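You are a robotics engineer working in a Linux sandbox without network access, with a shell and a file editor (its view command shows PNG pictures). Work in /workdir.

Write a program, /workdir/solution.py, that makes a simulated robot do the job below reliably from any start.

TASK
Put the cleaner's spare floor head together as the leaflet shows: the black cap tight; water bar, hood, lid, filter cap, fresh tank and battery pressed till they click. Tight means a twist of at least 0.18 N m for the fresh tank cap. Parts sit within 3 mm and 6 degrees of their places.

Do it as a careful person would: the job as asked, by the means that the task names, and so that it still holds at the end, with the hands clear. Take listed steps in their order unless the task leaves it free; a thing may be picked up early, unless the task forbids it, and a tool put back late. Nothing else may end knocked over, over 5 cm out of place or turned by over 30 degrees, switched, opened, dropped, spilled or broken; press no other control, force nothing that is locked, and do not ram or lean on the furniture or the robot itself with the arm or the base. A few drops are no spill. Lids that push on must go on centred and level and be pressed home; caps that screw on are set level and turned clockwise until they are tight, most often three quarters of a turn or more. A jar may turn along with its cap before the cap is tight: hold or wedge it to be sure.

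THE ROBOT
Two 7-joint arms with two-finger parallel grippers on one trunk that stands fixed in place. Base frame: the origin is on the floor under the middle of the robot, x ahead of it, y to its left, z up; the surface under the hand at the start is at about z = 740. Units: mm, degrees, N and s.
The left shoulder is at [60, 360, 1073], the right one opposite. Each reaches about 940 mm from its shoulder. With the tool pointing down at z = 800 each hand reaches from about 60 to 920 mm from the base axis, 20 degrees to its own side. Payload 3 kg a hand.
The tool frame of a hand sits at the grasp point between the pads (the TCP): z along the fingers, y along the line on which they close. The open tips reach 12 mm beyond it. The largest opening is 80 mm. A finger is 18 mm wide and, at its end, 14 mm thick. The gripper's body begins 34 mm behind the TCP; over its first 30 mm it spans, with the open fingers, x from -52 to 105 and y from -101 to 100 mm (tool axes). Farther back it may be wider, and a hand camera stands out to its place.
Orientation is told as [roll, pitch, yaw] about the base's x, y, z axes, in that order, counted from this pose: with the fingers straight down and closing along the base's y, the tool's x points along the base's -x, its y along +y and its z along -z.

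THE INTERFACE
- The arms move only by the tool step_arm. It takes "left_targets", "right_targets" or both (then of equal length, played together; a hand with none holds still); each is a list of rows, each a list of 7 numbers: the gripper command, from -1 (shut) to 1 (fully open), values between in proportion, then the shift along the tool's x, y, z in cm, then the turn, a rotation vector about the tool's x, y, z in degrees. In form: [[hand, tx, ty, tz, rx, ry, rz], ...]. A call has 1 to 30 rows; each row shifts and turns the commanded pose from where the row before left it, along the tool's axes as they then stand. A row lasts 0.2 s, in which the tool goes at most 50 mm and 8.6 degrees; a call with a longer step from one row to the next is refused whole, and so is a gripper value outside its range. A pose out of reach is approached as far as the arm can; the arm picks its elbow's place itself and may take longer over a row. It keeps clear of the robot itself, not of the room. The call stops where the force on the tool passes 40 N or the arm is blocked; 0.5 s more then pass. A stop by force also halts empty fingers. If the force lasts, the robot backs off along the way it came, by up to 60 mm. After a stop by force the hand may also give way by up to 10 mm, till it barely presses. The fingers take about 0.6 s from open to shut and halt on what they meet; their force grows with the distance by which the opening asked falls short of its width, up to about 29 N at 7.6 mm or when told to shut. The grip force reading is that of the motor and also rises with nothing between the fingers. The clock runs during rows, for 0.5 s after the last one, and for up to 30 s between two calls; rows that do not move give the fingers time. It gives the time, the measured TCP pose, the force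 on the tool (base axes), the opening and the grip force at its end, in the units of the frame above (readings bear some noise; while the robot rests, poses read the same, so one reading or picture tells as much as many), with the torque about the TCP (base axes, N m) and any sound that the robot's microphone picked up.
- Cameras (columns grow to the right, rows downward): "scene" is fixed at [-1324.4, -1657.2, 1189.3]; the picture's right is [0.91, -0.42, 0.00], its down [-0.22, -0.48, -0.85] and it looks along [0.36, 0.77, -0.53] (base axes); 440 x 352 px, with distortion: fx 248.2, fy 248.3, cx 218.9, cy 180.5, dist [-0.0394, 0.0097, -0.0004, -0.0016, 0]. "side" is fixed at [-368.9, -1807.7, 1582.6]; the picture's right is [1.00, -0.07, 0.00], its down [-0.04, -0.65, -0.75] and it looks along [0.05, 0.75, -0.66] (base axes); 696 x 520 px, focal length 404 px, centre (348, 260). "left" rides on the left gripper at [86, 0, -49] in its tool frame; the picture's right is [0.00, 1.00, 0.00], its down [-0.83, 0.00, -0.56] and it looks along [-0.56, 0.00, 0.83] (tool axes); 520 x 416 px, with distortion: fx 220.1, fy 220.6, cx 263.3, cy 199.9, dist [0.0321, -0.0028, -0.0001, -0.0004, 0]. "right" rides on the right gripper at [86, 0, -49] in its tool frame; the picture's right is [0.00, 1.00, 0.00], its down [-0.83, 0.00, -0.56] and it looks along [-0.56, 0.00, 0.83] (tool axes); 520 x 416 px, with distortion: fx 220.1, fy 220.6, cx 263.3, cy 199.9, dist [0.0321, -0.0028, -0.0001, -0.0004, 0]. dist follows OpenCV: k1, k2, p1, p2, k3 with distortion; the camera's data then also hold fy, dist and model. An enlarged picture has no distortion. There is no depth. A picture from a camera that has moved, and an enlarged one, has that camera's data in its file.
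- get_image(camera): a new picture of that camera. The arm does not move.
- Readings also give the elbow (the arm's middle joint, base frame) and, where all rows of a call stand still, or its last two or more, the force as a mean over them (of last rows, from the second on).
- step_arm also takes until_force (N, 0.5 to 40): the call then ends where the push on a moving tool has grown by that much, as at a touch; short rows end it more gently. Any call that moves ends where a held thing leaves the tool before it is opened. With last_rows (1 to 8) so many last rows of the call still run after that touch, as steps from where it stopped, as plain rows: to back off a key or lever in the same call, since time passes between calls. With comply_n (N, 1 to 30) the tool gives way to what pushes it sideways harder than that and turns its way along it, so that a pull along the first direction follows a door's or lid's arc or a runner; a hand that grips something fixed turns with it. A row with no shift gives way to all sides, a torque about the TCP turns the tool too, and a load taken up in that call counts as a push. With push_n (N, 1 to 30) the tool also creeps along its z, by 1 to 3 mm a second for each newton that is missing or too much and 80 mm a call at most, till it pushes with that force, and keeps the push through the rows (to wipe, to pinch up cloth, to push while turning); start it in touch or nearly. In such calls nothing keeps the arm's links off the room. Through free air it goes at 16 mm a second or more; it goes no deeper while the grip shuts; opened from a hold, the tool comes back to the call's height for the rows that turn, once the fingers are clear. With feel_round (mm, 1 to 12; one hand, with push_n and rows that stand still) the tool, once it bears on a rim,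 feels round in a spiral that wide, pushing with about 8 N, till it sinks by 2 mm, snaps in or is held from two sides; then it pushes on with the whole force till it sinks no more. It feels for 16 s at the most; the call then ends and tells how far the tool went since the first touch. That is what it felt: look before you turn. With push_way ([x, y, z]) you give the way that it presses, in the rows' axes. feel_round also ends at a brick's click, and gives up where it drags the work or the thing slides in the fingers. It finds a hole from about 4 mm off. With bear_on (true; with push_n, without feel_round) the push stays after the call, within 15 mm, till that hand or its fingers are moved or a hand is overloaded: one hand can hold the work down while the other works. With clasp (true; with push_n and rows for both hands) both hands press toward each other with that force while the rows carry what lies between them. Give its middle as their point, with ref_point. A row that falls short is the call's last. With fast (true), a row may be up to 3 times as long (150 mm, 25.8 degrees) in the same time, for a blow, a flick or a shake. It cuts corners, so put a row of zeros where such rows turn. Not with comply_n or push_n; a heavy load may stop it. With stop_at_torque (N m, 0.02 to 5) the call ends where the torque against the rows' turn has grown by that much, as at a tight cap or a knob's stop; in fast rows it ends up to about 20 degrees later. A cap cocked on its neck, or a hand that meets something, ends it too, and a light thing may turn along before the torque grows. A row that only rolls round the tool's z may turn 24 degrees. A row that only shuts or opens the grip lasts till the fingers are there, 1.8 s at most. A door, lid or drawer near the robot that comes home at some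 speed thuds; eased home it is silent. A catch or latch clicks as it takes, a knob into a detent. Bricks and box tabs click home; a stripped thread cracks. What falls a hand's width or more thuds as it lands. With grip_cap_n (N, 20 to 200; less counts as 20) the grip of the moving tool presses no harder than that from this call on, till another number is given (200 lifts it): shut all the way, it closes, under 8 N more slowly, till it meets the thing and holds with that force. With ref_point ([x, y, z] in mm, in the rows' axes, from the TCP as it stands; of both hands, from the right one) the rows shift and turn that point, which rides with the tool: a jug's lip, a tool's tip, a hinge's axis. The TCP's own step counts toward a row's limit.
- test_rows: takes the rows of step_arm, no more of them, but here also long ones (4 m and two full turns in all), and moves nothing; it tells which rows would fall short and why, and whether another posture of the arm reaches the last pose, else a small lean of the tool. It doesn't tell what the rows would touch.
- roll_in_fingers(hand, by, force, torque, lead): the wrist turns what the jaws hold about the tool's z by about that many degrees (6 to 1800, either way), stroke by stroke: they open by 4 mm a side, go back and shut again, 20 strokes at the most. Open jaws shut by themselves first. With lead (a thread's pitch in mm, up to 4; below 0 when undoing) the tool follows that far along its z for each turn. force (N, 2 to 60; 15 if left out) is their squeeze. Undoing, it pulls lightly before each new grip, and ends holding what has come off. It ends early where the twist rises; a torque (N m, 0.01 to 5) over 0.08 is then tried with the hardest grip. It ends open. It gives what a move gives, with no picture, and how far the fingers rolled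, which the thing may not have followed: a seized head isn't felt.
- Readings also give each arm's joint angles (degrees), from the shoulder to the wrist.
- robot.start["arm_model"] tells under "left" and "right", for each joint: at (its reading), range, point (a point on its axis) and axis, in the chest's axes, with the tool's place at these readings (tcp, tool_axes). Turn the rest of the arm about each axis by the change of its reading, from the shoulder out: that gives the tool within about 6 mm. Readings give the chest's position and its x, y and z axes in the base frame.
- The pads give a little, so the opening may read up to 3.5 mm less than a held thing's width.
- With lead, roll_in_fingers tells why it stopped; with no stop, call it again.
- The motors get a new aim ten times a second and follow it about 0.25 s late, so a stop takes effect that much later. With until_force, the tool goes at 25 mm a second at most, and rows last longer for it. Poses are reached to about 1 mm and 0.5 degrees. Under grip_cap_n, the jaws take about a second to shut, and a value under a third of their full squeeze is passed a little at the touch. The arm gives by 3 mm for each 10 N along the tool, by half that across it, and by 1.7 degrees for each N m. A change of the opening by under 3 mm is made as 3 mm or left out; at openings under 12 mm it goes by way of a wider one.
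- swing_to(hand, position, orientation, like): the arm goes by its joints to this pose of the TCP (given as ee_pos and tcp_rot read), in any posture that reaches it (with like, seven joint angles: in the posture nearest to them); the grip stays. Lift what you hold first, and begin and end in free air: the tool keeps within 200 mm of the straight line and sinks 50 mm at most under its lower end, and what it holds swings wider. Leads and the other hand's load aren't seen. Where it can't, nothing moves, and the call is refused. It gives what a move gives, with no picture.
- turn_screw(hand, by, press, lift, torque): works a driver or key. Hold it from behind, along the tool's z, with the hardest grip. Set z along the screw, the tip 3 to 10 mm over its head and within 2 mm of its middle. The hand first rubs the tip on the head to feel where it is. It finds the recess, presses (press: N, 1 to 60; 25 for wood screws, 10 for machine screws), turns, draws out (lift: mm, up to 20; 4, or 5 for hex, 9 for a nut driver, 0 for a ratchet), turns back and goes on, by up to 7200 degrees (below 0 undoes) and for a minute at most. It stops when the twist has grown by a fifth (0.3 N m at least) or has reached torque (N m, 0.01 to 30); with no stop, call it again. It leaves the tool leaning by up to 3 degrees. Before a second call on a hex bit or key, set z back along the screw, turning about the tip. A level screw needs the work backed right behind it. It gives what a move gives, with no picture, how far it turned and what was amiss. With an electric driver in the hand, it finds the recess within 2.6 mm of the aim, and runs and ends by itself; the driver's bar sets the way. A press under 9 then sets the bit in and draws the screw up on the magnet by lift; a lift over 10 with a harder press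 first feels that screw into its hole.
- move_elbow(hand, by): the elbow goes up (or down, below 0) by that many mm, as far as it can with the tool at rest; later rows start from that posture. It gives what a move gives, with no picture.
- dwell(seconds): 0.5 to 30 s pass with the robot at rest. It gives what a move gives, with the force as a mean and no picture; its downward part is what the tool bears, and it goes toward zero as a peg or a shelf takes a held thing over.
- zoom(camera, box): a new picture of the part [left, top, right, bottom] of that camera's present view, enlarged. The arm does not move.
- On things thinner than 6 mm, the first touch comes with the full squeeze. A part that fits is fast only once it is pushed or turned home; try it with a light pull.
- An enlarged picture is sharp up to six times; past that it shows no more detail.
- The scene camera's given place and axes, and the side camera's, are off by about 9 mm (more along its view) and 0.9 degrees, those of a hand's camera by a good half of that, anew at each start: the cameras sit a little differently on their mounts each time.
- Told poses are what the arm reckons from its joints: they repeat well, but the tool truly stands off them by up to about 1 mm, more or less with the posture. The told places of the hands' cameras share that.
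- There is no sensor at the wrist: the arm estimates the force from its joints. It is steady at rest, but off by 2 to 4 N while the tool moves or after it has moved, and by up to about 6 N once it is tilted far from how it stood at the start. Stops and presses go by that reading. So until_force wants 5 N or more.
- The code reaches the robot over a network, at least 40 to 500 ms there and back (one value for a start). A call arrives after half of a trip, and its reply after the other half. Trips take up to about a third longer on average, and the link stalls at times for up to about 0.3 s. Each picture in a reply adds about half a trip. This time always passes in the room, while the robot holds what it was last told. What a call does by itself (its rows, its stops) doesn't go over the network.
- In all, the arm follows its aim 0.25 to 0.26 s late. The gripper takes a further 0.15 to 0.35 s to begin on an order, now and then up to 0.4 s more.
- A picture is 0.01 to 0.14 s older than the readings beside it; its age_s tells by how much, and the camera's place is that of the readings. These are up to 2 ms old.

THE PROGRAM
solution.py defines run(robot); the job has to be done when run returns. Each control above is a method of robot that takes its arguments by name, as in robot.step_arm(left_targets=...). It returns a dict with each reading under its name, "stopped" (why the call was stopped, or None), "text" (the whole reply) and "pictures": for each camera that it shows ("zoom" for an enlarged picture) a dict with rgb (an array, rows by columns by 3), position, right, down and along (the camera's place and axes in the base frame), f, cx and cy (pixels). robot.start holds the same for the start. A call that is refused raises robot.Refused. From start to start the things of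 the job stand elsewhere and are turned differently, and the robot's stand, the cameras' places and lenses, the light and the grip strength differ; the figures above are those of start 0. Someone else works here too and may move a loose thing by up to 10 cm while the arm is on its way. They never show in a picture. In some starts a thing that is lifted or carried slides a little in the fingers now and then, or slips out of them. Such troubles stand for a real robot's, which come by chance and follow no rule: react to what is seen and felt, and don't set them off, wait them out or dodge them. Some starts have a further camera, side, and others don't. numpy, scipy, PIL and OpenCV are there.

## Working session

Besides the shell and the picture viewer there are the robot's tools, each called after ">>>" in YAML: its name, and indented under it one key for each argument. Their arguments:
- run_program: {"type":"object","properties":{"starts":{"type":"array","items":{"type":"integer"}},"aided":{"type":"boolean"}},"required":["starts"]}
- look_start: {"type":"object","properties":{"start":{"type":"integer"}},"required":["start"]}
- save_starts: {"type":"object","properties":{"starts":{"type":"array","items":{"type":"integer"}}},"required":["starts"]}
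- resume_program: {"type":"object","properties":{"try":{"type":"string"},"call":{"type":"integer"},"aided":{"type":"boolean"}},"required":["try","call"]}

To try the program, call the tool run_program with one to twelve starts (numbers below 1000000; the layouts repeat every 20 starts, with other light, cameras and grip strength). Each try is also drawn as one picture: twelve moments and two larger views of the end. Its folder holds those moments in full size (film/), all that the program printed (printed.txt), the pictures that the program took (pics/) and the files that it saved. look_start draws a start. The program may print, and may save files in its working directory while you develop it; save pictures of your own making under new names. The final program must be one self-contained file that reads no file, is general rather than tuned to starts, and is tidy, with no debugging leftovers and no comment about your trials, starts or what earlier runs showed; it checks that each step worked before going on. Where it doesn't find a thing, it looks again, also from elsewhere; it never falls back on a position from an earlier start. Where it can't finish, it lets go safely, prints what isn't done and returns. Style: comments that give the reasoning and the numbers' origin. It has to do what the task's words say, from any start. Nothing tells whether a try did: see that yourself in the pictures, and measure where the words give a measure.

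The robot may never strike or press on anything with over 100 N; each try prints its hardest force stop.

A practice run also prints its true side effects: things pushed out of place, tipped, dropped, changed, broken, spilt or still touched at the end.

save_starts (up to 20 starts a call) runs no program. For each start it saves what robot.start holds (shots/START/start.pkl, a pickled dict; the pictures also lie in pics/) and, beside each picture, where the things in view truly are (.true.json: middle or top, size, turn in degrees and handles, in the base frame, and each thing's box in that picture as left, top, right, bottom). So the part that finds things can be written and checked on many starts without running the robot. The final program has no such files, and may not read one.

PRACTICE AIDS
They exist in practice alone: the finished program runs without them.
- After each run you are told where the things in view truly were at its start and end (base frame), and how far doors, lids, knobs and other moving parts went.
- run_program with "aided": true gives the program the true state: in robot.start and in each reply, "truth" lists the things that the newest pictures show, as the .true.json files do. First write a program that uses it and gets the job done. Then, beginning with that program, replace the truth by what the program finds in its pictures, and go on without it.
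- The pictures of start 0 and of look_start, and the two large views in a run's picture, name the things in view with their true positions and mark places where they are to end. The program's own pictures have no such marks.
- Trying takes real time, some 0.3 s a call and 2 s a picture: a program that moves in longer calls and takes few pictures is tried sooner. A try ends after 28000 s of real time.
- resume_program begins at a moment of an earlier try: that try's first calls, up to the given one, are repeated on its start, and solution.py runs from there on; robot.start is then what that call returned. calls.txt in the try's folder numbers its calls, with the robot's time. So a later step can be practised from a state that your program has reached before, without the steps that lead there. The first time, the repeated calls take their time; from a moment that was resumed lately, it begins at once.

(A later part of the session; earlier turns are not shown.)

View /workdir/dev/sheet0.png

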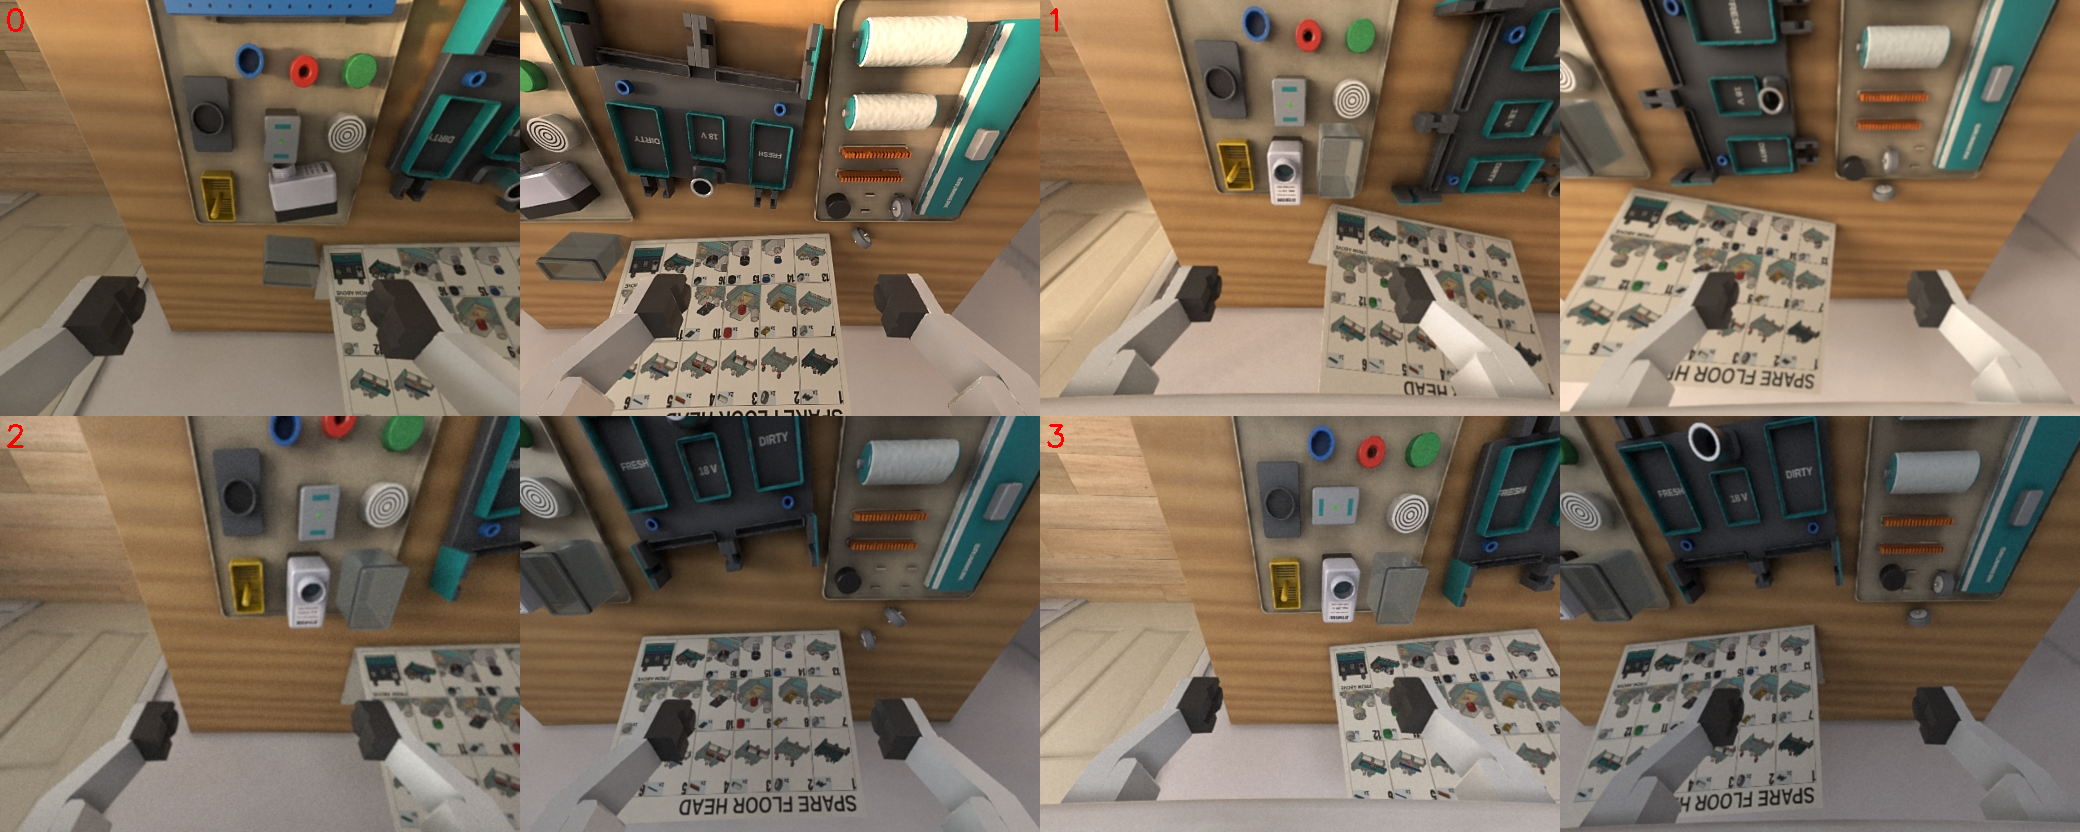

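```bash
cd /workdir; ls runs/003_start0 runs/003_start0/pics; cat runs/003_start0/calls.txt; python3 -c "
import cv2,glob
f=sorted(glob.glob('runs/003_start0/pics/*left.png'));print(f)
im=cv2.imread(f[-1]);cv2.imwrite('dev/t.png',cv2.resize(im[::-1,::-1],None,fx=2,fy=2,interpolation=cv2.INTER_CUBIC))"
```

```text
runs/003_start0:
calls.txt
film
film.png
pics
printed.txt
solution.py

runs/003_start0/pics:
000_left.json
000_left.png
000_right.json
000_right.png
000_scene.json
000_scene.png
000_side.json
000_side.png
003_left.json
003_left.png
004_zoom.json
004_zoom.png
005_zoom.json
005_zoom.png
006_zoom.json
006_zoom.png
007_zoom.json
007_zoom.png
008_zoom.json
008_zoom.png
009_zoom.json
009_zoom.png
010_zoom.json
010_zoom.png
011_zoom.json
011_zoom.png
012_zoom.json
012_zoom.png
1 1.2 s step_arm
2 4.2 s step_arm
3 4.2 s get_image
4 4.3 s zoom
5 4.4 s zoom
6 4.5 s zoom
7 4.5 s zoom
8 4.6 s zoom
9 4.7 s zoom
10 4.8 s zoom
11 4.9 s zoom
12 4.9 s zoom
['runs/003_start0/pics/000_left.png', 'runs/003_start0/pics/003_left.png']
```

View /workdir/dev/t.png

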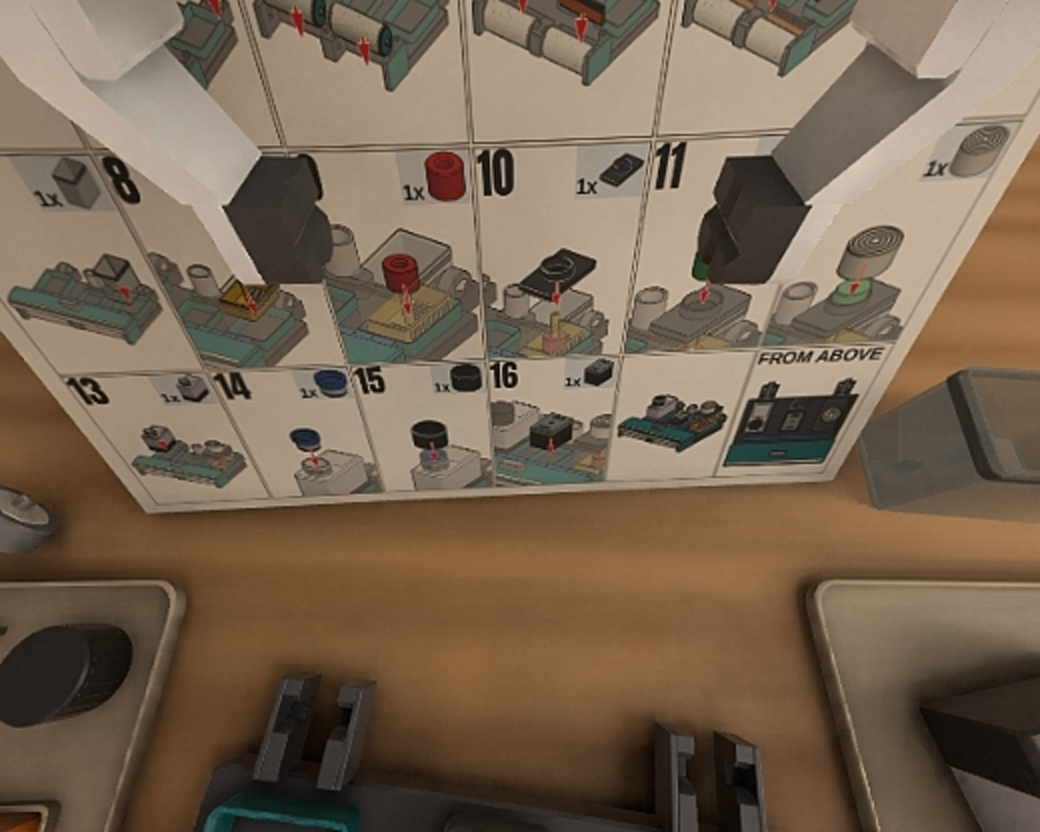

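View /workdir/runs/003_start0/film.png

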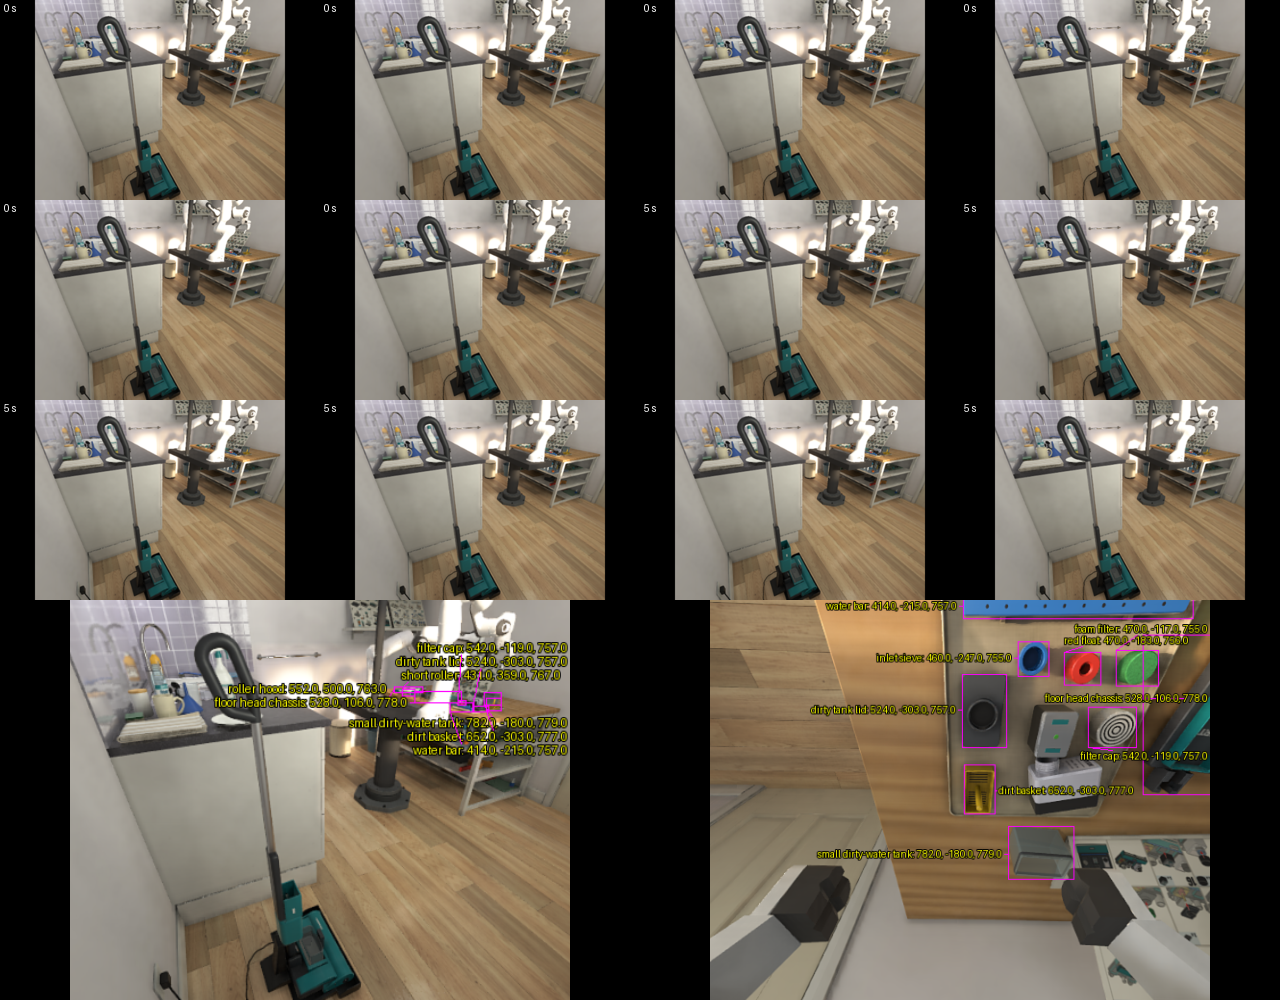

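```bash
cd /workdir; cat > dev/ex.py <<'E'
import numpy as np, cv2, os, sys, pickle
from scipy.spatial.transform import Rotation as Rot
R0=np.diag([-1.,1.,-1.])
def rpy2R(r): return Rot.from_euler('xyz',r,degrees=True).as_matrix()@R0
class A:
    def __init__(s,robot): s.r=robot; s.last=robot.start; s.g={'left':1,'right':1}
    def pose(s,h): return np.array(s.last[h+'_ee_pos']),rpy2R(s.last[h+'_tcp_rot'])
    def move(s,h,p,R,**k):
        p=np.array(p,float)
        p0,Ra=s.pose(h)
        rv=Rot.from_matrix(Ra.T@R).as_rotvec(degrees=True)
        n=int(max(1,np.ceil(np.linalg.norm(p-p0)/45),np.ceil(np.linalg.norm(rv)/8)))
        rows=[]
        for i in range(n):
            Ri=Ra@Rot.from_rotvec(rv*i/n,degrees=True).as_matrix()
            rows.append([s.g[h],*(Ri.T@(p-p0)/n/10),*(rv/n)])
        s.last=s.r.step_arm(**{h+'_targets':[[float(x) for x in r] for r in rows]},**k)
        print(h,'move',np.round(p),s.last[h+'_ee_pos'],s.last[h+'_tcp_rot'],s.last['stopped'],[l for l in s.last['text'].split('\n') if 'reach' in l])
    def cam(s,h,c,rpy):
        R=rpy2R(rpy); s.move(h,np.array(c)-R@np.array([86,0,-49.]),R)
    def look(s,h,target,dist,yaw,tilt,off=0):
        """camera at dist from target, line of sight tilted by tilt from vertical (positive: looking along yaw direction); target appears off degrees above the picture centre"""
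        Rz=Rot.from_euler('z',yaw,degrees=True).as_matrix()
        d=Rz@np.array([np.sin(np.radians(tilt)),0,-np.cos(np.radians(tilt))])
        R=Rz@rpy2R([0,34.2-tilt-off,0])
        c=np.array(target)-dist*d
        s.move(h,c-R@np.array([86,0,-49.]),R)
E
cat > solution.py <<'E'
import sys; sys.path.insert(0,'/workdir/dev')
from ex import *
def run(robot):
    a=A(robot)
    a.move('right',np.array([516,-330,1030.]),R0)
    a.look('left',[850,60,850],330,0,45,off=15)
    r=robot.get_image(camera='left')
    for y in (40,100,160,220):
        for x in (120,190,260,330):
            r=robot.zoom(camera='left',box=[x,y,x+90,y+72])
    robot.zoom(camera='scene',box=[160,250,270,352])
    robot.zoom(camera='side',box=[80,370,220,510])
E
```

```text
(no output)
```

>>> run_program:
  starts: [0]

```text
start 0: the program ran to its end; ended at 4 s after 21 calls; force stops 0; side effects: none; picture: runs/004_start0/film.png
truly, at the start (base frame, mm): floor head chassis middle [528.0, 106.0, 778.0], turned -97.0 degrees; rear wheel middle [673.0, 427.0, 766.0], turned -90.0 degrees; short roller middle [431.0, 359.0, 767.0], turned -90.0 degrees; lint comb middle [569.0, 359.0, 758.0], turned -90.0 degrees; rear wheel middle [750.0, 373.0, 762.0], turned 140.0 degrees; short roller middle [508.0, 359.0, 767.0], turned -90.0 degrees; lint comb middle [611.0, 359.0, 758.0], turned -90.0 degrees; small dirty-water tank middle [782.0, -180.0, 779.0], turned -5.0 degrees; dirt basket middle [652.0, -303.0, 777.0], turned -90.0 degrees; red float middle [470.0, -183.0, 756.0], turned -90.0 degrees; foam filter middle [470.0, -117.0, 755.0], turned -90.0 degrees; inlet sieve middle [460.0, -247.0, 755.0], turned -90.0 degrees; water bar middle [414.0, -215.0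, 757.0], turned -90.0 degrees; roller hood middle [552.0, 500.0, 763.0], turned 0.0 degrees; dirty tank lid middle [524.0, -303.0, 757.0], turned -90.0 degrees; filter cap middle [542.0, -119.0, 757.0], turned -90.0 degrees
truly, at the end (base frame, mm): floor head chassis middle [528.0, 106.0, 778.0], turned -97.0 degrees; rear wheel middle [673.0, 427.0, 766.0], turned -90.0 degrees; short roller middle [431.0, 359.0, 767.0], turned -90.0 degrees; lint comb middle [569.0, 359.0, 758.0], turned -90.0 degrees; rear wheel middle [750.0, 373.0, 762.0], turned 140.0 degrees; short roller middle [508.0, 359.0, 767.0], turned -90.0 degrees; lint comb middle [611.0, 359.0, 758.0], turned -90.0 degrees; small dirty-water tank middle [782.0, -180.0, 779.0], turned -5.0 degrees; dirt basket middle [652.0, -303.0, 777.0], turned -90.0 degrees; red float middle [470.0, -183.0, 756.0], turned -90.0 degrees; foam filter middle [470.0, -117.0, 755.0], turned -90.0 degrees; inlet sieve middle [460.0, -247.0, 755.0], turned -90.0 degrees; water bar middle [414.0, -215.0, 757.0], turned -90.0 degrees; roller hood middle [552.0, 500.0, 763.0], turned 0.0 degrees; dirty tank lid middle [524.0, -303.0, 757.0], turned -90.0 degrees; filter cap middle [542.0, -119.0, 757.0], turned -90.0 degrees
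right move [ 516. -330. 1030.] [516.3, -330.8, 1030.2] [0.2, 0.0, 0.0] None []
left move [ 715.   60. 1077.] [715.2, 59.8, 1076.5] [0.1, -25.5, -0.1] None []
```

```bash
cd /workdir; cat > dev/mont.py <<'E'
import sys,cv2,glob,numpy as np
# usage: mont.py out cols scale flip files...
out,cols,sc,flip=sys.argv[1],int(sys.argv[2]),float(sys.argv[3]),int(sys.argv[4])
ims=[]
for f in sys.argv[5:]:
    im=cv2.imread(f)
    if flip: im=im[::-1,::-1].copy()
    im=cv2.resize(im,None,fx=sc,fy=sc,interpolation=cv2.INTER_CUBIC if sc>1 else cv2.INTER_AREA)
    cv2.putText(im,f.split('/')[-1][:-4],(3,14),0,.5,(0,255,255),1)
    ims.append(im)
H=max(i.shape[0] for i in ims);W=max(i.shape[1] for i in ims)
R=-(-len(ims)//cols)
o=np.zeros((R*H,cols*W,3),np.uint8)
for k,i in enumerate(ims): o[k//cols*H:k//cols*H+i.shape[0],k%cols*W:k%cols*W+i.shape[1]]=i
cv2.imwrite(out,o)
E
ls runs/004_start0/pics; python3 dev/mont.py dev/t.png 4 1 1 $(ls runs/004_start0/pics/*zoom.png | head -16 | tac); python3 dev/mont.py dev/t2.png 3 1 0 runs/004_start0/pics/003_left.png $(ls runs/004_start0/pics/*zoom.png | tail -2)
```

```text
000_left.json
000_left.png
000_right.json
000_right.png
000_scene.json
000_scene.png
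000_side.json
000_side.png
003_left.json
003_left.png
004_zoom.json
004_zoom.png
005_zoom.json
005_zoom.png
006_zoom.json
006_zoom.png
007_zoom.json
007_zoom.png
008_zoom.json
008_zoom.png
009_zoom.json
009_zoom.png
010_zoom.json
010_zoom.png
011_zoom.json
011_zoom.png
012_zoom.json
012_zoom.png
013_zoom.json
013_zoom.png
014_zoom.json
014_zoom.png
015_zoom.json
015_zoom.png
016_zoom.json
016_zoom.png
017_zoom.json
017_zoom.png
018_zoom.json
018_zoom.png
019_zoom.json
019_zoom.png
020_zoom.json
020_zoom.png
021_zoom.json
021_zoom.png
```

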